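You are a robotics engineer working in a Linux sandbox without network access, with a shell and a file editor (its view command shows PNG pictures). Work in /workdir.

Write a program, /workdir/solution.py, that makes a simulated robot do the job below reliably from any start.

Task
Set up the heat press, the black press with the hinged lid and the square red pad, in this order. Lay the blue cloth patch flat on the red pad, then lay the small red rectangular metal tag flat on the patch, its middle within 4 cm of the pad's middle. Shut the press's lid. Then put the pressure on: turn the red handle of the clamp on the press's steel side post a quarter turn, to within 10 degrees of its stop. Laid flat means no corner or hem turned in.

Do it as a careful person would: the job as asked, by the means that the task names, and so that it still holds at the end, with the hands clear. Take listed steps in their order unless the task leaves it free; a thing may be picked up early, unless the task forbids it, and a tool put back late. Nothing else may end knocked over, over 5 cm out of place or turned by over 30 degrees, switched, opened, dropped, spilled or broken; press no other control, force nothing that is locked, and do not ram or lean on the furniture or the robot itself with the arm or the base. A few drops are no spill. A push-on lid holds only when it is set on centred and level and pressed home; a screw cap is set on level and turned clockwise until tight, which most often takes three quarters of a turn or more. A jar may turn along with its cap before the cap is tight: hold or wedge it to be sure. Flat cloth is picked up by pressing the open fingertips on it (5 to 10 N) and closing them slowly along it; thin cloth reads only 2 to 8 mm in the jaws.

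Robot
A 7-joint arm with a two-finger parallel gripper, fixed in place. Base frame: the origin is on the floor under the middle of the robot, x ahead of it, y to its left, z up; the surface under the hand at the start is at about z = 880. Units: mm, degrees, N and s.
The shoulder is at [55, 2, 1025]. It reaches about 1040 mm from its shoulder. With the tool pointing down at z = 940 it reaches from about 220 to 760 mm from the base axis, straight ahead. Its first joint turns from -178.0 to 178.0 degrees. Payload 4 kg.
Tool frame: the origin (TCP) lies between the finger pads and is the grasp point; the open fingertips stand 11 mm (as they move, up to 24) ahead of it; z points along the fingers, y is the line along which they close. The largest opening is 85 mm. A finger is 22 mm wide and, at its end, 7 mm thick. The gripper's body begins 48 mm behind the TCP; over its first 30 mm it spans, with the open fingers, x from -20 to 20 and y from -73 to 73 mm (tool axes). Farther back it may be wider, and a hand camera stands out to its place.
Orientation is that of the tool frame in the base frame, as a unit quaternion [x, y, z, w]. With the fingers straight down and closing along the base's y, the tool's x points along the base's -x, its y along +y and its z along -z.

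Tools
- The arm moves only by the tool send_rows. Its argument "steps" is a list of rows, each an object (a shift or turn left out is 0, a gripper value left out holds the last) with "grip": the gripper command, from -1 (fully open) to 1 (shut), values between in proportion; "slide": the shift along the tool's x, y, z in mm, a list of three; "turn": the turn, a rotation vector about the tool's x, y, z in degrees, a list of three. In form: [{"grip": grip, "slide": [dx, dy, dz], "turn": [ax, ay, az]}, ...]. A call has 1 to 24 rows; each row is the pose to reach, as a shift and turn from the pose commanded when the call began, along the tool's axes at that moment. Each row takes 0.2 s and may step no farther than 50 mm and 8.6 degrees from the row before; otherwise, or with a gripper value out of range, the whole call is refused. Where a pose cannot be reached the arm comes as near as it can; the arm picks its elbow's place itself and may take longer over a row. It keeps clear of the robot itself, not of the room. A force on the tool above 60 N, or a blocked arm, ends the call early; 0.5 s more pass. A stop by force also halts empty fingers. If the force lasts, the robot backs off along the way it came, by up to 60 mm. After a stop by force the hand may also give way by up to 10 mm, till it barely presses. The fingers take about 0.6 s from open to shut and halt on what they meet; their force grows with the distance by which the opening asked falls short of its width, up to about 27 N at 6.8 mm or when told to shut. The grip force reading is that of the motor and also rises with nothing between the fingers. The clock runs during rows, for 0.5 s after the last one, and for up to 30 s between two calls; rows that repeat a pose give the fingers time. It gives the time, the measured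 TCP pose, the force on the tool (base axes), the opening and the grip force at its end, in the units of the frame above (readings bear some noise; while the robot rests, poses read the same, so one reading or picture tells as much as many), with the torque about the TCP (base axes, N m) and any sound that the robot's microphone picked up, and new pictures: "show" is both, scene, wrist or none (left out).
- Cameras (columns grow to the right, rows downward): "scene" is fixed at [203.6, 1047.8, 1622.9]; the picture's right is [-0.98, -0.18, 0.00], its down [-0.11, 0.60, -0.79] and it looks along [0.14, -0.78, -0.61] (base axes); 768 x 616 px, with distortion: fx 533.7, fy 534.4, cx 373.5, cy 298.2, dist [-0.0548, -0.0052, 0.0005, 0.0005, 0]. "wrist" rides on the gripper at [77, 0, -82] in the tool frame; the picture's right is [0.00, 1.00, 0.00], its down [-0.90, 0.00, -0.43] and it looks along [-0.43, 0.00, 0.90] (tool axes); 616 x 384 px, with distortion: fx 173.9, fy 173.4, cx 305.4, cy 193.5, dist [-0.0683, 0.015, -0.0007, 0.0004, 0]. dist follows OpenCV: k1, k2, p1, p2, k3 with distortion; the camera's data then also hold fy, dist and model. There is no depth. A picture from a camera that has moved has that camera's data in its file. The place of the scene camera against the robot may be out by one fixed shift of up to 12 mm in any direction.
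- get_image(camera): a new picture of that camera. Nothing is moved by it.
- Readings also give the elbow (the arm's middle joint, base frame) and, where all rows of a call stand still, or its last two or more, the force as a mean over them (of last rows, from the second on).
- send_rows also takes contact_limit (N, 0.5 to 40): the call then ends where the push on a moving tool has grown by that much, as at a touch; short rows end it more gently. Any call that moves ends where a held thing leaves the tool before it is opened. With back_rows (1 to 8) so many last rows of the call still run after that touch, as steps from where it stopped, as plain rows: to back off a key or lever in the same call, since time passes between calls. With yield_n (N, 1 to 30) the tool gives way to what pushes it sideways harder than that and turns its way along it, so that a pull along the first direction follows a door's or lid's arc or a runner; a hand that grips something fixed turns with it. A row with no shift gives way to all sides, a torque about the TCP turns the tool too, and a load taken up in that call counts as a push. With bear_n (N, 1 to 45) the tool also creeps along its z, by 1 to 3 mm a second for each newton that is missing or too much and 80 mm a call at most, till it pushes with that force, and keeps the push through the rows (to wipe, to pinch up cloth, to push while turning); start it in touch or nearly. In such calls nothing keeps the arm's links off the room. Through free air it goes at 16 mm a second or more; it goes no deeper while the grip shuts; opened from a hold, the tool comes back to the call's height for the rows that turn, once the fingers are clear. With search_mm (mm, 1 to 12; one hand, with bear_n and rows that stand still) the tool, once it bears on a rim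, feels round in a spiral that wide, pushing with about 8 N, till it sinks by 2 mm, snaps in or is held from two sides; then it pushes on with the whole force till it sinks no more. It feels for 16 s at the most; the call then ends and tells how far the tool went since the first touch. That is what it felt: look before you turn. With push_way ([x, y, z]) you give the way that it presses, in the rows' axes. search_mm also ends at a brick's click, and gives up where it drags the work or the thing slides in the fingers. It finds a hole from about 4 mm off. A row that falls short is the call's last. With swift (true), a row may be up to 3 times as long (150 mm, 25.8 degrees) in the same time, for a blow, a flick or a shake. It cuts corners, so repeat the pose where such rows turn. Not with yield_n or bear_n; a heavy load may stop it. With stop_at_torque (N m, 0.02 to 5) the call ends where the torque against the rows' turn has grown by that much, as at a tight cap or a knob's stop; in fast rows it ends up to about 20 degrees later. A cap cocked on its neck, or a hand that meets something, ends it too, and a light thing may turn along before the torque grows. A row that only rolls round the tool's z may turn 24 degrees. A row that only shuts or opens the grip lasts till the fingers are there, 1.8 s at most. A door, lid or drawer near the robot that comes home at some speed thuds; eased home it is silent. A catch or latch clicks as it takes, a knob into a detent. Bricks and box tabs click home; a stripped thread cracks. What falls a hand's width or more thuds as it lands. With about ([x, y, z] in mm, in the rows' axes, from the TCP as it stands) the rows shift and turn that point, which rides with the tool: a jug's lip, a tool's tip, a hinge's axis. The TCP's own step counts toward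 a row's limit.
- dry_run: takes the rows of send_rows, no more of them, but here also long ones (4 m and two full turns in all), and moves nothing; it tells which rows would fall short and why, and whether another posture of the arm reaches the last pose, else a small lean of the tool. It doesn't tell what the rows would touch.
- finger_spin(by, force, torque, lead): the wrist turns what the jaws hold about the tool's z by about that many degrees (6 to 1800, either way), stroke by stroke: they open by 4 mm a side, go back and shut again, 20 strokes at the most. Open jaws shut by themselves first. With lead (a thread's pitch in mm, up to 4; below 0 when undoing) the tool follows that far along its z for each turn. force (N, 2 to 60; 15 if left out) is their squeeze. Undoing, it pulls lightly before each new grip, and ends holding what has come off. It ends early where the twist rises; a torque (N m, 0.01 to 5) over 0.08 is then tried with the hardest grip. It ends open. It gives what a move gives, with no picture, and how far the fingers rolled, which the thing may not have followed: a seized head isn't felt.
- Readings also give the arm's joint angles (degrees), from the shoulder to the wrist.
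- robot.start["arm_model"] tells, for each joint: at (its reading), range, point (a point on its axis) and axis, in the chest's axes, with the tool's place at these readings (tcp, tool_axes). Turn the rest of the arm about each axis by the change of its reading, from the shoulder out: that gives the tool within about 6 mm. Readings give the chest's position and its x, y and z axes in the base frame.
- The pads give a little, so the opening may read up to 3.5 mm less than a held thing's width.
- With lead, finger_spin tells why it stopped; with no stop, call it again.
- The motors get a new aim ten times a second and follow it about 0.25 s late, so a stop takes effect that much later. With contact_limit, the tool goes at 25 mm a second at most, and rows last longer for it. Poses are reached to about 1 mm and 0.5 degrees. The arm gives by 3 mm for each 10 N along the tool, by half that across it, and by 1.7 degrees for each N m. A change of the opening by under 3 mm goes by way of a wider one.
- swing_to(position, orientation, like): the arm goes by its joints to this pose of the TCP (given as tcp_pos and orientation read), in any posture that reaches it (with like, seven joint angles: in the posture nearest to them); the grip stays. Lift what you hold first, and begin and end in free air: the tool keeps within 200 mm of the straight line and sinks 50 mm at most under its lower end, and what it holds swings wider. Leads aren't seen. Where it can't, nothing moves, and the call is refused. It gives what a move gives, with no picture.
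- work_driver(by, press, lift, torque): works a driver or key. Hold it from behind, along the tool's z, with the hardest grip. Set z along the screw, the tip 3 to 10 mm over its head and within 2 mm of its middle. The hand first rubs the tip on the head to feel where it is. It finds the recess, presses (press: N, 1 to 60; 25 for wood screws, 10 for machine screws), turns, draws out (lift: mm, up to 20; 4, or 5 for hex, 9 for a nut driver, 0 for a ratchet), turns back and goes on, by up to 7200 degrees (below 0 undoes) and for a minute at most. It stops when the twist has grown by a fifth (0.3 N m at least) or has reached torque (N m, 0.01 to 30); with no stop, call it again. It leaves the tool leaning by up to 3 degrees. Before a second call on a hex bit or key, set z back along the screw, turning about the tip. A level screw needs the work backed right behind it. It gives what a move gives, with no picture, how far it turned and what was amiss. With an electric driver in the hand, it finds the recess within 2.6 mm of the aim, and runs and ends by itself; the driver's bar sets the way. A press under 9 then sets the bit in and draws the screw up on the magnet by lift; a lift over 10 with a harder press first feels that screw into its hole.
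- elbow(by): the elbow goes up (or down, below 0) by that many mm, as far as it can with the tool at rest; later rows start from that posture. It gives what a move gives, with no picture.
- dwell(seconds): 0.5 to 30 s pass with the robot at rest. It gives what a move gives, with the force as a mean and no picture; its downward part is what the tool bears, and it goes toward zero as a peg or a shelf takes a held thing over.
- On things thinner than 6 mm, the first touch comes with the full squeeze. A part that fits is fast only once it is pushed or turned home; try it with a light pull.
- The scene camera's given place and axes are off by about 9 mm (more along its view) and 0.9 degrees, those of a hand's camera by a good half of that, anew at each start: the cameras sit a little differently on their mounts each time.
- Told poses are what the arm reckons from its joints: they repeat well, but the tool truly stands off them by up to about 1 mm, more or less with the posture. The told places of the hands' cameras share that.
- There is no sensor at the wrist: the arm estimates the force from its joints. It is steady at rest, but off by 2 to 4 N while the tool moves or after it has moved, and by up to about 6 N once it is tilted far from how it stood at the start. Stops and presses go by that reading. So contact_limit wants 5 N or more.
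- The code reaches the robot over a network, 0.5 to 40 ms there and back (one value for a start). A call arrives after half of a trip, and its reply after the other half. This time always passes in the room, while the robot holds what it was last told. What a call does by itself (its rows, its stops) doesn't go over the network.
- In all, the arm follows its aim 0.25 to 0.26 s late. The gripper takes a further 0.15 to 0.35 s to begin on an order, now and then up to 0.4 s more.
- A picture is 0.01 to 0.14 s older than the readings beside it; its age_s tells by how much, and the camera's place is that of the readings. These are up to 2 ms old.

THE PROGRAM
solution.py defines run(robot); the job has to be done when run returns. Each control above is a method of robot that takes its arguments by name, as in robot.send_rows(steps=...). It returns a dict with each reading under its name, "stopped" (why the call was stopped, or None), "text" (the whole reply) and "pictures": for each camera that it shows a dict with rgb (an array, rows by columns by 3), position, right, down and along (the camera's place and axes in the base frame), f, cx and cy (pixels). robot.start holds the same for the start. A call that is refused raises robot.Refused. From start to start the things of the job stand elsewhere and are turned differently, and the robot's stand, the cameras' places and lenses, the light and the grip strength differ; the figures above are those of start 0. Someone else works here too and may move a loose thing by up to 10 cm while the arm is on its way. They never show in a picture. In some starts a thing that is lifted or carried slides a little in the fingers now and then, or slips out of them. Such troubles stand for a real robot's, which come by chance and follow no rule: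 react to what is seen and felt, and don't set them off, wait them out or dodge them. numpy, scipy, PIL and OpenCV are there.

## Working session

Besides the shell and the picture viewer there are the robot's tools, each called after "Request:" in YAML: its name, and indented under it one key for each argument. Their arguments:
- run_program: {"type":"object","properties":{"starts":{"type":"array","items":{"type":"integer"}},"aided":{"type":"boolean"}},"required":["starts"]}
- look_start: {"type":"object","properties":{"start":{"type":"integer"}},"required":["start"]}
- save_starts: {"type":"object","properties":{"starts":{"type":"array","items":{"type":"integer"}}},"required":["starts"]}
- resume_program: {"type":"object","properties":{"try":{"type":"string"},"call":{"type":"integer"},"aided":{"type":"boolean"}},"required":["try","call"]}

Start 0 reads:
t: 0.0
tcp_pos: [373.8, 6.1, 1129.3]
orientation: [-0.001, 1.0, 0.0, 0.001]
wrist_force: [0.0, 0.0, 0.0]
moment: [0.0, 0.0, 0.0]
opening: 85.2
grip_force: 0.0
joint angles: [-112.0, -29.3, -70.0, 89.9, -27.8, 99.6, -140.4]
elbow: [130.1, 199.0, 1388.9]
chest position: [0.0, 0.1, 1024.9]
chest axes: [[1.0, 0.0, 0.0], [0.0, 1.0, 0.0], [0.0, 0.0, 1.0]]
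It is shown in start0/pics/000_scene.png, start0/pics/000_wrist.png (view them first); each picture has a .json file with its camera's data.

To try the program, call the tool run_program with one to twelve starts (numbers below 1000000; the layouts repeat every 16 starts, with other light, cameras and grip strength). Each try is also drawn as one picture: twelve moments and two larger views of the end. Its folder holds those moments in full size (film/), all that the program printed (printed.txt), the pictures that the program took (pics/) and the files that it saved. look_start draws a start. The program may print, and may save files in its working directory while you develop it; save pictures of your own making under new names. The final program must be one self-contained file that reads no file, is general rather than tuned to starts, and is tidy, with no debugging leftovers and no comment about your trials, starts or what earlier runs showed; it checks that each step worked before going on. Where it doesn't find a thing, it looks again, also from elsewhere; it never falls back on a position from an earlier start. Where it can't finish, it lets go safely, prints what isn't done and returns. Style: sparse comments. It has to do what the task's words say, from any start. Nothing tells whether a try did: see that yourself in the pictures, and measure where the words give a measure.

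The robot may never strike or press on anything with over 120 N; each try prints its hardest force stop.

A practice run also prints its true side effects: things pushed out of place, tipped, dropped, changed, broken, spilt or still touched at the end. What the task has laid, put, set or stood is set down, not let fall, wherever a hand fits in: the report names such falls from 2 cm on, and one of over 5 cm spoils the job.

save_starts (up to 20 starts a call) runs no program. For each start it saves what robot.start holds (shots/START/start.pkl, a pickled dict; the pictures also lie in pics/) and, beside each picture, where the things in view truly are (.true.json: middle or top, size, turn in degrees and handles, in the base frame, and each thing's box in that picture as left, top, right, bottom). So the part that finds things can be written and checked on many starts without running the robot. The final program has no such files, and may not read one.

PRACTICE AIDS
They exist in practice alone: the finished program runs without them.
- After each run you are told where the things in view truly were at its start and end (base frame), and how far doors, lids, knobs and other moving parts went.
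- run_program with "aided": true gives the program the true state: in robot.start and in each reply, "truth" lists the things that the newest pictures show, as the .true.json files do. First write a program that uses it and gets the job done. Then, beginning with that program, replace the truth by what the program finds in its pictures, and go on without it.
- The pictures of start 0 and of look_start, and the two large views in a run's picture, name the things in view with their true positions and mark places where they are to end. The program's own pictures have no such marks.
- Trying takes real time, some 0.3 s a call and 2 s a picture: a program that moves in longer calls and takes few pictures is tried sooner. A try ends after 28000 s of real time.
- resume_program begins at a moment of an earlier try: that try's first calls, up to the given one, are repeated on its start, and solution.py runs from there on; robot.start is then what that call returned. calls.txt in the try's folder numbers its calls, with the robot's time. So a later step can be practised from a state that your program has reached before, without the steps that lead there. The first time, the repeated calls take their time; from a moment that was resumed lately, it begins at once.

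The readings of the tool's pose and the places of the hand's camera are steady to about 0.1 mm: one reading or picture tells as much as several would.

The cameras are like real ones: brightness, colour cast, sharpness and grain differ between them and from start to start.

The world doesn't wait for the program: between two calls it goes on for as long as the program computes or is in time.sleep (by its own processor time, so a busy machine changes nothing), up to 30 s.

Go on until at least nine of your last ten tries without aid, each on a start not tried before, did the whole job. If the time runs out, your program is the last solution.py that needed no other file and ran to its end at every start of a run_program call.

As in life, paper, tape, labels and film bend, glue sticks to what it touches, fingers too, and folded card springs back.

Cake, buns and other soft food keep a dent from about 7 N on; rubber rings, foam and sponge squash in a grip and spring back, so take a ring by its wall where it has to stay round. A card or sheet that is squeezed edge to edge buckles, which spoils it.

```bash
cd /workdir; ls -laR . | head -50; cat start0/pics/*.json; nproc; free -g; python3 -c "import cv2, scipy, numpy; print(cv2.__version__, scipy.__version__, numpy.__version__)"
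```

```text
.:
total 16
drwxr-xr-x  4 agent agent 4096 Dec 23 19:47 .
drwxr-xr-x 22 root  root  4096 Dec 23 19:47 ..
drwxr-xr-x  2 agent agent 4096 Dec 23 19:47 pics
drwxr-xr-x  3 agent agent 4096 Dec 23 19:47 start0

./pics:
total 8
drwxr-xr-x 2 agent agent 4096 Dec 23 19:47 .
drwxr-xr-x 4 agent agent 4096 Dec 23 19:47 ..

./start0:
total 12
drwxr-xr-x 3 agent agent 4096 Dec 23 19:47 .
drwxr-xr-x 4 agent agent 4096 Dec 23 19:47 ..
drwxr-xr-x 2 agent agent 4096 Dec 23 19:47 pics

./start0/pics:
total 1012
drwxr-xr-x 2 agent agent   4096 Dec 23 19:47 .
drwxr-xr-x 3 agent agent   4096 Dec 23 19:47 ..
-rw-r--r-- 1 agent agent    276 Jan  1  1970 000_scene.json
-rw-r--r-- 1 agent agent 665703 Jan  1  1970 000_scene.png
-rw-r--r-- 1 agent agent    271 Jan  1  1970 000_wrist.json
-rw-r--r-- 1 agent agent 351005 Jan  1  1970 000_wrist.png
{"position": [203.6, 1047.8, 1622.9], "right": [-0.9832, -0.1827, 0.0], "down": [-0.1121, 0.603, -0.7899], "along": [0.1443, -0.7766, -0.6133], "f": 533.7, "cx": 373.5, "cy": 298.2, "fy": 534.4, "dist": [-0.0548, -0.0052, 0.0005, 0.0005, 0], "model": "radial", "age_s": 0.042}{"position": [296.7, 6.4, 1210.0], "right": [-0.0009, 1.0, -0.0006], "down": [0.9022, 0.0011, 0.4312], "along": [0.4312, -0.0001, -0.9022], "f": 173.9, "cx": 305.4, "cy": 193.5, "fy": 173.4, "dist": [-0.0683, 0.015, -0.0007, 0.0004, 0], "model": "radial", "age_s": 0.016}2
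               total        used        free      shared  buff/cache   available
Mem:               3           0           3           0           0           3
Swap:              0           0           0
4.12.0 1.16.1 2.3.5
```

View /workdir/start0/pics/000_scene.png

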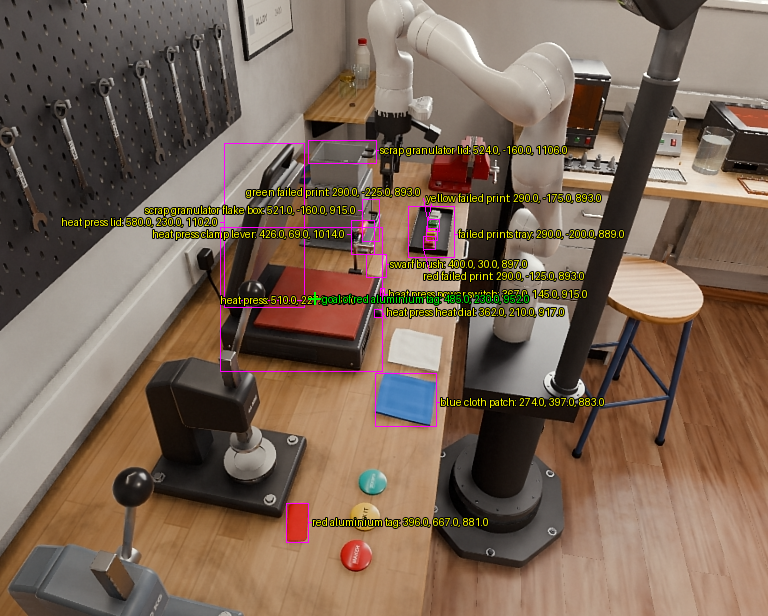

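View /workdir/start0/pics/000_wrist.png

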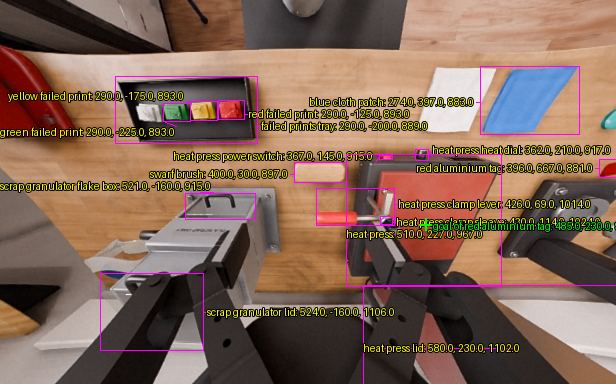

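Request:
save_starts:
  starts: [0,1,2,3,4,5,6,7,8,9,10,11,12,13,14,15]

```text
shots/0: start.pkl, pics/000_scene.true.json, pics/000_wrist.true.json
shots/1: start.pkl, pics/000_scene.true.json, pics/000_wrist.true.json
shots/2: start.pkl, pics/000_scene.true.json, pics/000_wrist.true.json
shots/3: start.pkl, pics/000_scene.true.json, pics/000_wrist.true.json
shots/4: start.pkl, pics/000_scene.true.json, pics/000_wrist.true.json
shots/5: start.pkl, pics/000_scene.true.json, pics/000_wrist.true.json
shots/6: start.pkl, pics/000_scene.true.json, pics/000_wrist.true.json
shots/7: start.pkl, pics/000_scene.true.json, pics/000_wrist.true.json
shots/8: start.pkl, pics/000_scene.true.json, pics/000_wrist.true.json
shots/9: start.pkl, pics/000_scene.true.json, pics/000_wrist.true.json
shots/10: start.pkl, pics/000_scene.true.json, pics/000_wrist.true.json
shots/11: start.pkl, pics/000_scene.true.json, pics/000_wrist.true.json
shots/12: start.pkl, pics/000_scene.true.json, pics/000_wrist.true.json
shots/13: start.pkl, pics/000_scene.true.json, pics/000_wrist.true.json
shots/14: start.pkl, pics/000_scene.true.json, pics/000_wrist.true.json
shots/15: start.pkl, pics/000_scene.true.json, pics/000_wrist.true.json
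```

```bash
cd /workdir; ls -R shots/0; cat shots/0/pics/000_scene.true.json; echo; python3 -c "
import pickle
s=pickle.load(open('shots/0/start.pkl','rb'))
for k,v in s.items():
    if k=='pictures':
        for c,p in v.items():
            print(c,{a:(b if a!='rgb' else b.shape) for a,b in p.items()})
    else: print(k,v)
"
```

```text
shots/0:
pics
start.pkl

shots/0/pics:
000_scene.json
000_scene.png
000_scene.true.json
000_wrist.json
000_wrist.png
000_wrist.true.json
{"time_s": 0.0, "things": [{"name": "blue cloth patch", "centre": [274.0, 397.0, 883.0], "corners": [[224.0, 451.0, 883.0], [224.0, 352.0, 886.0], [322.0, 344.0, 884.0], [322.0, 443.0, 885.0]], "top_z": 886.0, "own_corners": [[224.0, 451.0, 883.0], [224.0, 352.0, 886.0], [322.0, 344.0, 884.0], [322.0, 443.0, 885.0]], "lies_open": 1.0, "box": [375, 373, 436, 426]}, {"name": "heat press pad", "top": [485.0, 230.0, 952.0], "size": [180.0, 180.0], "yaw": -90.0}, {"name": "red aluminium tag", "centre": [396.0, 667.0, 881.0], "size": [60.0, 30.0, 2.0], "yaw": 105.0, "tilt": 0, "foot_top_z": [880.0, 882.0], "box": [286, 503, 308, 542]}, {"name": "heat press lid", "centre": [580.0, 230.0, 1102.0], "handles": [[534.0, 230.0, 1247.0]], "moves": "turns", "axis": [0.0, 1.0, 0.0], "pivot": [628.0, 230.0, 975.0], "now": 70.0, "shut_open": [0.0, 70.0], "box": [224, 143, 304, 307]}, {"name": "heat press clamp lever", "centre": [426.0, 69.0, 1014.0], "handles": [[430.0, 42.0, 1015.0]], "moves": "turns", "axis": [0.0, 0.0, -1.0], "pivot": [430.0, 114.0, 1015.0], "now": 0.0, "shut_open": [0.0, 90.0], "box": [351, 220, 374, 254]}, {"name": "heat press clamp sleeve", "centre": [430.0, 114.0, 1024.0], "moves": "slides", "axis": [0.0, 0.0, 1.0], "now": -0.0, "shut_open": [0.0, 10.0]}, {"name": "scrap granulator lid", "centre":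 [524.0, -160.0, 1106.0], "handles": [[445.0, -160.0, 1106.0]], "moves": "turns", "axis": [0.0, 1.0, 0.0], "pivot": [591.0, -160.0, 1105.0], "now": -0.0, "shut_open": [0.0, 100.0], "box": [308, 140, 376, 163]}, {"name": "swarf brush", "centre": [400.0, 30.0, 897.0], "size": [95.0, 36.0, 34.0], "yaw": -90.0, "tilt": 0, "foot_top_z": [880.0, 914.0], "box": [366, 254, 386, 277]}, {"name": "heat press power switch", "centre": [367.0, 145.0, 915.0], "handles": [[362.0, 145.0, 921.0], [365.0, 145.0, 908.0]], "moves": "turns", "axis": [0.0, 1.0, 0.0], "pivot": [369.0, 145.0, 916.0], "now": -0.0, "shut_open": [0.0, 24.0], "box": [380, 288, 384, 301]}, {"name": "red failed print", "centre": [290.0, -125.0, 893.0], "size": [36.0, 28.0, 20.0], "yaw": -88.0, "tilt": 0, "foot_top_z": [883.0, 903.0], "box": [423, 236, 435, 249]}, {"name": "heat press heat dial", "centre": [362.0, 210.0, 917.0], "handles": [[359.0, 210.0, 917.0]], "moves": "turns", "axis": [1.0, 0.0, 0.0], "pivot": [370.0, 210.0, 917.0], "now": 0.0, "shut_open": [0.0, 240.0], "box": [374, 309, 382, 317]}, {"name": "scrap granulator flake box", "centre": [521.0, -160.0, 915.0], "handles": [[435.0, -160.0, 930.0]], "moves": "slides", "axis": [-1.0, 0.0, 0.0], "now": 0.0, "shut_open": [0.0, 100.0], "box": [362, 199, 379, 241]}, {"name": "yellow failed print", "centre": [290.0, -175.0, 893.0], "size": [36.0, 28.0, 20.0], "yaw": -87.0, "tilt": 0, "foot_top_z": [883.0, 903.0], "box": [426, 228, 437, 240]}, {"name": "failed prints tray", "centre": [290.0, -200.0, 889.0], "size": [220.0, 100.0, 18.0], "yaw": -90.0, "tilt": 0, "foot_top_z": [880.0, 898.0], "box": [408, 206, 454, 257]}, {"name": "heat press", "centre": [510.0, 227.0, 967.0], "size": [245.0, 280.0, 174.0], "yaw": -90.0, "tilt": 0, "foot_top_z": [880.0, 1054.0], "box":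 [220, 227, 382, 371]}, {"name": "green failed print", "centre": [290.0, -225.0, 893.0], "size": [36.0, 28.0, 20.0], "yaw": -91.0, "tilt": 0, "foot_top_z": [883.0, 903.0], "box": [427, 219, 439, 231]}]}
stopped None
text t: 0.0
tcp_pos: [373.8, 6.1, 1129.3]
orientation: [-0.001, 1.0, 0.0, 0.001]
wrist_force: [0.0, 0.0, 0.0]
moment: [0.0, 0.0, 0.0]
opening: 85.2
grip_force: 0.0
joint angles: [-112.0, -29.3, -70.0, 89.9, -27.8, 99.6, -140.4]
elbow: [130.1, 199.0, 1388.9]
chest position: [0.0, 0.1, 1024.9]
chest axes: [[1.0, 0.0, 0.0], [0.0, 1.0, 0.0], [0.0, 0.0, 1.0]]
t 0.0
tcp_pos [373.8, 6.1, 1129.3]
orientation [-0.001, 1.0, 0.0, 0.001]
wrist_force [0.0, 0.0, 0.0]
moment [0.0, 0.0, 0.0]
opening 85.2
grip_force 0.0
joint angles [-112.0, -29.3, -70.0, 89.9, -27.8, 99.6, -140.4]
elbow [130.1, 199.0, 1388.9]
chest position [0.0, 0.1, 1024.9]
chest axes [[1.0, 0.0, 0.0], [0.0, 1.0, 0.0], [0.0, 0.0, 1.0]]
scene {'position': array([ 203.6, 1047.8, 1622.9]), 'right': array([-0.9832, -0.1827,  0.    ]), 'down': array([-0.1121,  0.603 , -0.7899]), 'along': array([ 0.1443, -0.7766, -0.6133]), 'f': 533.7, 'cx': 373.5, 'cy': 298.2, 'fy': 534.4, 'dist': array([-0.0548, -0.0052,  0.0005,  0.0005,  0.    ]), 'model': 'radial', 'age_s': 0.042, 'rgb': (616, 768, 3)}
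wrist {'position': array([ 296.7,    6.4, 1210. ]), 'right': array([-9.e-04,  1.e+00, -6.e-04]), 'down': array([0.9022, 0.0011, 0.4312]), 'along': array([ 4.312e-01, -1.000e-04, -9.022e-01]), 'f': 173.9, 'cx': 305.4, 'cy': 193.5, 'fy': 173.4, 'dist': array([-0.0683,  0.015 , -0.0007,  0.0004,  0.    ]), 'model': 'radial', 'age_s': 0.016, 'rgb': (384, 616, 3)}
arm_model {'at': [-112.01, -29.3, -70.02, 89.92, -27.84, 99.61, -140.37], 'range': [[-175.0, 175.0], [-126.0, 126.0], [-175.0, 175.0], [2.0, 145.0], [-175.0, 175.0], [-117.0, 117.0], [-175.0, 175.0]], 'point': [[60.0, 0.0, -128.4], [55.0, 2.0, 0.0], [87.7, 99.9, 183.5], [130.2, 199.3, 364.0], [292.6, 72.5, 396.2], [373.2, 6.1, 414.0], [373.6, 6.2, 246.5]], 'axis': [[0.0, 0.0, 1.0], [0.9271, -0.3747, 0.0], [-0.1834, -0.4537, -0.8721], [0.6239, 0.6319, -0.4599], [-0.76, 0.6278, -0.1684], [0.6368, 0.771, 0.0005], [-0.0015, 0.0006, 1.0]], 'slides': [False, False, False, False, False, False, False], 'tcp': [373.8, 6.1, 104.5], 'tool_axes': [[-1.0, -0.0012, -0.0015], [-0.0012, 1.0, -0.0006], [0.0015, -0.0006, -1.0]]}
```

```bash
cd /workdir; cat > info.py <<'E'
import json,pickle,sys
for i in range(16):
    s=pickle.load(open(f'shots/{i}/start.pkl','rb'))
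    print('==',i,s['tcp_pos'],s['orientation'],s['chest position'],'cam',s['pictures']['scene']['position'], s['pictures']['scene']['rgb'].shape, s['pictures']['scene']['f'], s['pictures']['wrist']['f'], s['pictures']['wrist']['rgb'].shape)
    d={}
    for c in ('wrist','scene'):
        for t in json.load(open(f'shots/{i}/pics/000_{c}.true.json'))['things']:
            d[t['name']]=t
    for n,t in d.items():
        if n in('blue cloth patch',): print('  ',n,t['centre'],t['corners'])
        elif n=='heat press pad': print('  ',n,t['top'],t['size'],t['yaw'])
        elif n=='red aluminium tag': print('  ',n,t['centre'],t['size'],t['yaw'])
        elif n in('heat press lid','heat press clamp lever'): print('  ',n,t['handles'],t['pivot'],t['axis'],t['now'],t['shut_open'])
    print('   others',[n for n in d if 'heat' not in n and 'blue' not in n and 'red al' not in n])
E
python3 info.py
python3 -c "
from PIL import Image
import pickle
for c,sc in (('scene',1),('wrist',1)):
  for g in range(4):
    ims=[Image.fromarray(pickle.load(open(f'shots/{i}/start.pkl','rb'))['pictures'][c]['rgb']) for i in range(g*4,g*4+4)]
    w,h=ims[0].size
    m=Image.new('RGB',(2*w,2*h))
    for k,im in enumerate(ims): m.paste(im,((k%2)*w,(k//2)*h))
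    m.save(f'pics/m_{c}_{g}.png')
"
```

```text
== 0 [373.8, 6.1, 1129.3] [-0.001, 1.0, 0.0, 0.001] [0.0, 0.1, 1024.9] cam [ 203.6 1047.8 1622.9] (616, 768, 3) 533.7 173.9 (384, 616, 3)
   blue cloth patch [274.0, 397.0, 883.0] [[224.0, 451.0, 883.0], [224.0, 352.0, 886.0], [322.0, 344.0, 884.0], [322.0, 443.0, 885.0]]
   heat press pad [485.0, 230.0, 952.0] [180.0, 180.0] -90.0
   red aluminium tag [396.0, 667.0, 881.0] [60.0, 30.0, 2.0] 105.0
   heat press lid [[534.0, 230.0, 1247.0]] [628.0, 230.0, 975.0] [0.0, 1.0, 0.0] 70.0 [0.0, 70.0]
   heat press clamp lever [[430.0, 42.0, 1015.0]] [430.0, 114.0, 1015.0] [0.0, 0.0, -1.0] 0.0 [0.0, 90.0]
   others ['scrap granulator lid', 'swarf brush', 'red failed print', 'scrap granulator flake box', 'yellow failed print', 'failed prints tray', 'green failed print']
== 1 [373.0, -23.1, 1129.5] [0.0, 1.0, 0.0, 0.0] [0.1, 0.1, 1024.8] cam [ 383.6 1082.8 2055. ] (616, 768, 3) 720.9 173.9 (384, 616, 3)
   blue cloth patch [374.0, 397.0, 883.0] [[324.0, 451.0, 883.0], [324.0, 352.0, 886.0], [422.0, 344.0, 884.0], [422.0, 443.0, 885.0]]
   heat press pad [585.0, 230.0, 952.0] [180.0, 180.0] -90.0
   red aluminium tag [463.0, 610.0, 881.0] [60.0, 30.0, 2.0] -118.0
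   heat press lid [[634.0, 230.0, 1247.0]] [728.0, 230.0, 975.0] [0.0, 1.0, 0.0] 70.0 [0.0, 70.0]
   heat press clamp lever [[530.0, 42.0, 1015.0]] [530.0, 114.0, 1015.0] [0.0, 0.0, -1.0] 0.0 [0.0, 90.0]
   others ['red failed print', 'swarf brush', 'yellow failed print', 'scrap granulator lid', 'scrap granulator front roller', 'failed prints tray', 'green failed print', 'scrap granulator rear roller', 'white failed print']
== 2 [373.4, -1.8, 1128.9] [0.0, 1.0, 0.002, 0.0] [-0.1, -0.1, 1024.9] cam [ 291.5 1115.4 1920.7] (616, 768, 3) 764.6 173.9 (384, 616, 3)
   blue cloth patch [274.0, 397.0, 883.0] [[224.0, 451.0, 883.0], [224.0, 352.0, 886.0], [322.0, 344.0, 884.0], [322.0, 443.0, 885.0]]
   heat press pad [485.0, 230.0, 952.0] [180.0, 180.0] -90.0
   red aluminium tag [391.0, 508.0, 881.0] [60.0, 30.0, 2.0] 129.0
   heat press lid [[534.0, 230.0, 1247.0]] [628.0, 230.0, 975.0] [0.0, 1.0, 0.0] 70.0 [0.0, 70.0]
   heat press clamp lever [[430.0, 42.0, 1015.0]] [430.0, 114.0, 1015.0] [0.0, 0.0, -1.0] 0.0 [0.0, 90.0]
   others ['scrap granulator lid', 'swarf brush', 'scrap granulator front roller', 'scrap granulator rear roller', 'red failed print', 'scrap granulator flake box', 'yellow failed print', 'failed prints tray']
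== 3 [373.7, -9.6, 1128.8] [-0.002, 1.0, -0.001, 0.0] [-0.1, 0.1, 1024.6] cam [-301.6  602.9 1556.5] (616, 768, 3) 692.8 173.9 (384, 616, 3)
   blue cloth patch [324.0, 397.0, 883.0] [[274.0, 451.0, 883.0], [274.0, 352.0, 886.0], [372.0, 344.0, 884.0], [372.0, 443.0, 885.0]]
   heat press pad [535.0, 230.0, 952.0] [180.0, 180.0] -90.0
   red aluminium tag [432.0, 632.0, 881.0] [60.0, 30.0, 2.0] 12.0
   heat press lid [[584.0, 230.0, 1247.0]] [678.0, 230.0, 975.0] [0.0, 1.0, 0.0] 70.0 [0.0, 70.0]
   heat press clamp lever [[480.0, 42.0, 1015.0]] [480.0, 114.0, 1015.0] [0.0, 0.0, -1.0] 0.0 [0.0, 90.0]
   others ['swarf brush', 'scrap granulator lid', 'red failed print', 'yellow failed print', 'failed prints tray', 'green failed print', 'scrap granulator flake box', 'white failed print']
== 4 [373.5, -11.0, 1129.7] [0.0, 1.0, 0.0, 0.001] [0.1, 0.1, 1024.8] cam [ 376.8  972.2 1598.6] (616, 768, 3) 541.2 173.9 (384, 616, 3)
   blue cloth patch [324.0, 397.0, 883.0] [[274.0, 451.0, 883.0], [274.0, 352.0, 886.0], [372.0, 344.0, 884.0], [372.0, 443.0, 885.0]]
   heat press pad [535.0, 230.0, 952.0] [180.0, 180.0] -90.0
   red aluminium tag [307.0, 558.0, 881.0] [60.0, 30.0, 2.0] 96.0
   heat press lid [[584.0, 230.0, 1247.0]] [678.0, 230.0, 975.0] [0.0, 1.0, 0.0] 70.0 [0.0, 70.0]
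   heat press clamp lever [[480.0, 42.0, 1015.0]] [480.0, 114.0, 1015.0] [0.0, 0.0, -1.0] 0.0 [0.0, 90.0]
   others ['swarf brush', 'scrap granulator lid', 'red failed print', 'yellow failed print', 'failed prints tray', 'green failed print', 'scrap granulator flake box', 'white failed print']
== 5 [480.1, -133.5, 1129.8] [0.0, 1.0, 0.0, 0.001] [-0.2, -0.1, 1024.8] cam [ 554.1  603.7 1725.3] (616, 768, 3) 602.6 173.9 (384, 616, 3)
   blue cloth patch [274.0, 247.0, 883.0] [[224.0, 301.0, 883.0], [224.0, 202.0, 886.0], [322.0, 194.0, 884.0], [322.0, 293.0, 885.0]]
   heat press pad [485.0, 80.0, 952.0] [180.0, 180.0] -90.0
   red aluminium tag [257.0, 341.0, 881.0] [60.0, 30.0, 2.0] 91.0
   heat press lid [[534.0, 80.0, 1247.0]] [628.0, 80.0, 975.0] [0.0, 1.0, 0.0] 70.0 [0.0, 70.0]
   heat press clamp lever [[430.0, -108.0, 1015.0]] [430.0, -36.0, 1015.0] [0.0, 0.0, -1.0] 0.0 [0.0, 90.0]
   others ['scrap granulator lid', 'scrap granulator front roller', 'scrap granulator rear roller', 'swarf brush', 'scrap granulator flake box', 'fifteen millimetre spanner', 'sixteen millimetre spanner']
== 6 [372.9, -21.0, 1128.7] [-0.001, 1.0, 0.0, 0.0] [0.0, 0.0, 1024.7] cam [ 128.4 1031.7 1985.9] (616, 768, 3) 794.1 173.9 (384, 616, 3)
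   blue cloth patch [324.0, 397.0, 883.0] [[274.0, 451.0, 883.0], [274.0, 352.0, 886.0], [372.0, 344.0, 884.0], [372.0, 443.0, 885.0]]
   heat press pad [535.0, 230.0, 952.0] [180.0, 180.0] -90.0
   red aluminium tag [551.0, 490.0, 881.0] [60.0, 30.0, 2.0] -87.0
   heat press lid [[584.0, 230.0, 1247.0]] [678.0, 230.0, 975.0] [0.0, 1.0, 0.0] 70.0 [0.0, 70.0]
   heat press clamp lever [[480.0, 42.0, 1015.0]] [480.0, 114.0, 1015.0] [0.0, 0.0, -1.0] 0.0 [0.0, 90.0]
   others ['scrap granulator lid', 'swarf brush', 'scrap granulator front roller', 'red failed print', 'scrap granulator rear roller', 'yellow failed print', 'failed prints tray', 'green failed print']
== 7 [374.0, -6.6, 1128.9] [-0.001, 1.0, 0.0, 0.001] [0.1, 0.2, 1024.9] cam [ 257.8 1395.1 2160.4] (616, 768, 3) 794.1 173.9 (384, 616, 3)
   blue cloth patch [274.0, 397.0, 883.0] [[224.0, 451.0, 883.0], [224.0, 352.0, 886.0], [322.0, 344.0, 884.0], [322.0, 443.0, 885.0]]
   heat press pad [485.0, 230.0, 952.0] [180.0, 180.0] -90.0
   red aluminium tag [428.0, 456.0, 881.0] [60.0, 30.0, 2.0] -53.0
   heat press lid [[534.0, 230.0, 1247.0]] [628.0, 230.0, 975.0] [0.0, 1.0, 0.0] 70.0 [0.0, 70.0]
   heat press clamp lever [[430.0, 42.0, 1015.0]] [430.0, 114.0, 1015.0] [0.0, 0.0, -1.0] 0.0 [0.0, 90.0]
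   others ['scrap granulator lid', 'scrap granulator front roller', 'swarf brush', 'scrap granulator rear roller', 'red failed print', 'yellow failed print', 'scrap granulator flake box', 'failed prints tray']
== 8 [373.9, -3.6, 1129.3] [-0.001, 1.0, 0.0, 0.001] [0.1, -0.1, 1024.7] cam [ 399.5  857.1 1859.4] (616, 768, 3) 516.4 173.9 (384, 616, 3)
   blue cloth patch [324.0, 397.0, 883.0] [[274.0, 451.0, 883.0], [274.0, 352.0, 886.0], [372.0, 344.0, 884.0], [372.0, 443.0, 885.0]]
   heat press pad [535.0, 230.0, 952.0] [180.0, 180.0] -90.0
   red aluminium tag [275.0, 671.0, 881.0] [60.0, 30.0, 2.0] -123.0
   heat press lid [[584.0, 230.0, 1247.0]] [678.0, 230.0, 975.0] [0.0, 1.0, 0.0] 70.0 [0.0, 70.0]
   heat press clamp lever [[480.0, 42.0, 1015.0]] [480.0, 114.0, 1015.0] [0.0, 0.0, -1.0] 0.0 [0.0, 90.0]
   others ['swarf brush', 'scrap granulator lid', 'scrap granulator front roller', 'red failed print', 'scrap granulator rear roller', 'yellow failed print', 'failed prints tray', 'green failed print', 'scrap granulator flake box']
== 9 [374.2, -3.7, 1129.3] [0.0, 1.0, 0.0, 0.001] [-0.0, 0.1, 1025.0] cam [ 554.7  678.7 1785.9] (616, 768, 3) 591.2 173.9 (384, 616, 3)
   blue cloth patch [274.0, 397.0, 883.0] [[224.0, 451.0, 883.0], [224.0, 352.0, 886.0], [322.0, 344.0, 884.0], [322.0, 443.0, 885.0]]
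   heat press pad [485.0, 230.0, 952.0] [180.0, 180.0] -90.0
   red aluminium tag [387.0, 482.0, 881.0] [60.0, 30.0, 2.0] -81.0
   heat press lid [[534.0, 230.0, 1247.0]] [628.0, 230.0, 975.0] [0.0, 1.0, 0.0] 70.0 [0.0, 70.0]
   heat press clamp lever [[430.0, 42.0, 1015.0]] [430.0, 114.0, 1015.0] [0.0, 0.0, -1.0] 0.0 [0.0, 90.0]
   others ['scrap granulator lid', 'swarf brush', 'scrap granulator front roller', 'scrap granulator rear roller', 'red failed print', 'scrap granulator flake box', 'yellow failed print', 'failed prints tray']
== 10 [373.9, -11.4, 1129.3] [-0.001, 1.0, 0.0, 0.0] [0.0, -0.1, 1024.8] cam [ 678.7 -368.5 1639.8] (616, 768, 3) 672.5 173.9 (384, 616, 3)
   blue cloth patch [324.0, 397.0, 883.0] [[274.0, 451.0, 883.0], [274.0, 352.0, 886.0], [372.0, 344.0, 884.0], [372.0, 443.0, 885.0]]
   heat press pad [535.0, 230.0, 952.0] [180.0, 180.0] -90.0
   red aluminium tag [398.0, 579.0, 881.0] [60.0, 30.0, 2.0] 103.0
   heat press lid [[584.0, 230.0, 1247.0]] [678.0, 230.0, 975.0] [0.0, 1.0, 0.0] 70.0 [0.0, 70.0]
   heat press clamp lever [[480.0, 42.0, 1015.0]] [480.0, 114.0, 1015.0] [0.0, 0.0, -1.0] 0.0 [0.0, 90.0]
   others ['swarf brush', 'scrap granulator lid', 'red failed print', 'yellow failed print', 'failed prints tray', 'green failed print', 'scrap granulator flake box', 'white failed print']
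== 11 [374.2, -6.7, 1129.2] [0.0, 1.0, 0.0, 0.001] [-0.1, 0.0, 1024.9] cam [ 743.5 -262.  1689.5] (616, 768, 3) 661.3 173.9 (384, 616, 3)
   blue cloth patch [374.0, 447.0, 883.0] [[324.0, 501.0, 883.0], [324.0, 402.0, 886.0], [422.0, 394.0, 884.0], [422.0, 493.0, 885.0]]
   heat press pad [585.0, 280.0, 952.0] [180.0, 180.0] -90.0
   red aluminium tag [471.0, 513.0, 881.0] [60.0, 30.0, 2.0] -92.0
   heat press lid [[634.0, 280.0, 1247.0]] [728.0, 280.0, 975.0] [0.0, 1.0, 0.0] 70.0 [0.0, 70.0]
   heat press clamp lever [[530.0, 92.0, 1015.0]] [530.0, 164.0, 1015.0] [0.0, 0.0, -1.0] 0.0 [0.0, 90.0]
   others ['red failed print', 'yellow failed print', 'scrap granulator lid', 'swarf brush', 'failed prints tray', 'green failed print', 'white failed print', 'scrap granulator flake box']
== 12 [374.0, -0.3, 1129.4] [-0.001, 1.0, 0.0, 0.001] [-0.1, 0.0, 1024.7] cam [ 439.   710.1 1810.2] (616, 768, 3) 568.6 173.9 (384, 616, 3)
   blue cloth patch [274.0, 397.0, 883.0] [[224.0, 451.0, 883.0], [224.0, 352.0, 886.0], [322.0, 344.0, 884.0], [322.0, 443.0, 885.0]]
   heat press pad [485.0, 230.0, 952.0] [180.0, 180.0] -90.0
   red aluminium tag [329.0, 511.0, 881.0] [60.0, 30.0, 2.0] -67.0
   heat press lid [[534.0, 230.0, 1247.0]] [628.0, 230.0, 975.0] [0.0, 1.0, 0.0] 70.0 [0.0, 70.0]
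   heat press clamp lever [[430.0, 42.0, 1015.0]] [430.0, 114.0, 1015.0] [0.0, 0.0, -1.0] 0.0 [0.0, 90.0]
   others ['scrap granulator lid', 'swarf brush', 'scrap granulator front roller', 'scrap granulator rear roller', 'red failed print', 'scrap granulator flake box', 'yellow failed print', 'failed prints tray']
== 13 [372.5, 19.0, 1129.4] [0.001, 1.0, 0.0, 0.0] [0.2, -0.2, 1024.7] cam [1121.1 1092.1 1973.2] (616, 768, 3) 794.1 173.9 (384, 616, 3)
   blue cloth patch [510.0, -19.0, 883.0] [[513.0, 55.0, 883.0], [443.0, -15.0, 886.0], [506.0, -91.0, 884.0], [577.0, -21.0, 885.0]]
   heat press pad [541.0, -286.0, 952.0] [180.0, 180.0] -135.0
   red aluminium tag [751.0, 72.0, 881.0] [60.0, 30.0, 2.0] -37.0
   heat press lid [[576.0, -321.0, 1247.0]] [642.0, -387.0, 975.0] [0.71, 0.71, 0.0] 70.0 [0.0, 70.0]
   heat press clamp lever [[369.0, -380.0, 1015.0]] [420.0, -330.0, 1015.0] [0.0, 0.0, -1.0] 0.0 [0.0, 90.0]
   others ['white cloth patch', 'teal button badge', 'badge press lever', 'yellow button badge', 'badge press ram']
== 14 [373.9, 1.5, 1129.0] [0.0, 1.0, 0.0, 0.0] [-0.1, -0.1, 1024.9] cam [-176.7  633.4 1564.8] (616, 768, 3) 652.6 173.9 (384, 616, 3)
   blue cloth patch [324.0, 447.0, 883.0] [[274.0, 501.0, 883.0], [274.0, 402.0, 886.0], [372.0, 394.0, 884.0], [372.0, 493.0, 885.0]]
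   heat press pad [535.0, 280.0, 952.0] [180.0, 180.0] -90.0
   red aluminium tag [522.0, 470.0, 881.0] [60.0, 30.0, 2.0] -106.0
   heat press lid [[584.0, 280.0, 1247.0]] [678.0, 280.0, 975.0] [0.0, 1.0, 0.0] 70.0 [0.0, 70.0]
   heat press clamp lever [[480.0, 92.0, 1015.0]] [480.0, 164.0, 1015.0] [0.0, 0.0, -1.0] 0.0 [0.0, 90.0]
   others ['scrap granulator lid', 'red failed print', 'swarf brush', 'yellow failed print', 'failed prints tray', 'green failed print', 'scrap granulator flake box', 'white failed print']
== 15 [373.4, -20.4, 1129.4] [0.0, 1.0, 0.0, 0.001] [-0.0, 0.1, 1024.7] cam [ 575.7 -316.5 1755.6] (616, 768, 3) 733.2 173.9 (384, 616, 3)
   blue cloth patch [374.0, 397.0, 883.0] [[324.0, 451.0, 883.0], [324.0, 352.0, 886.0], [422.0, 344.0, 884.0], [422.0, 443.0, 885.0]]
   heat press pad [585.0, 230.0, 952.0] [180.0, 180.0] -90.0
   red aluminium tag [458.0, 669.0, 881.0] [60.0, 30.0, 2.0] -129.0
   heat press lid [[634.0, 230.0, 1247.0]] [728.0, 230.0, 975.0] [0.0, 1.0, 0.0] 70.0 [0.0, 70.0]
   heat press clamp lever [[530.0, 42.0, 1015.0]] [530.0, 114.0, 1015.0] [0.0, 0.0, -1.0] 0.0 [0.0, 90.0]
   others ['red failed print', 'swarf brush', 'yellow failed print', 'scrap granulator lid', 'failed prints tray', 'green failed print', 'white failed print', 'scrap granulator flake box']
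```

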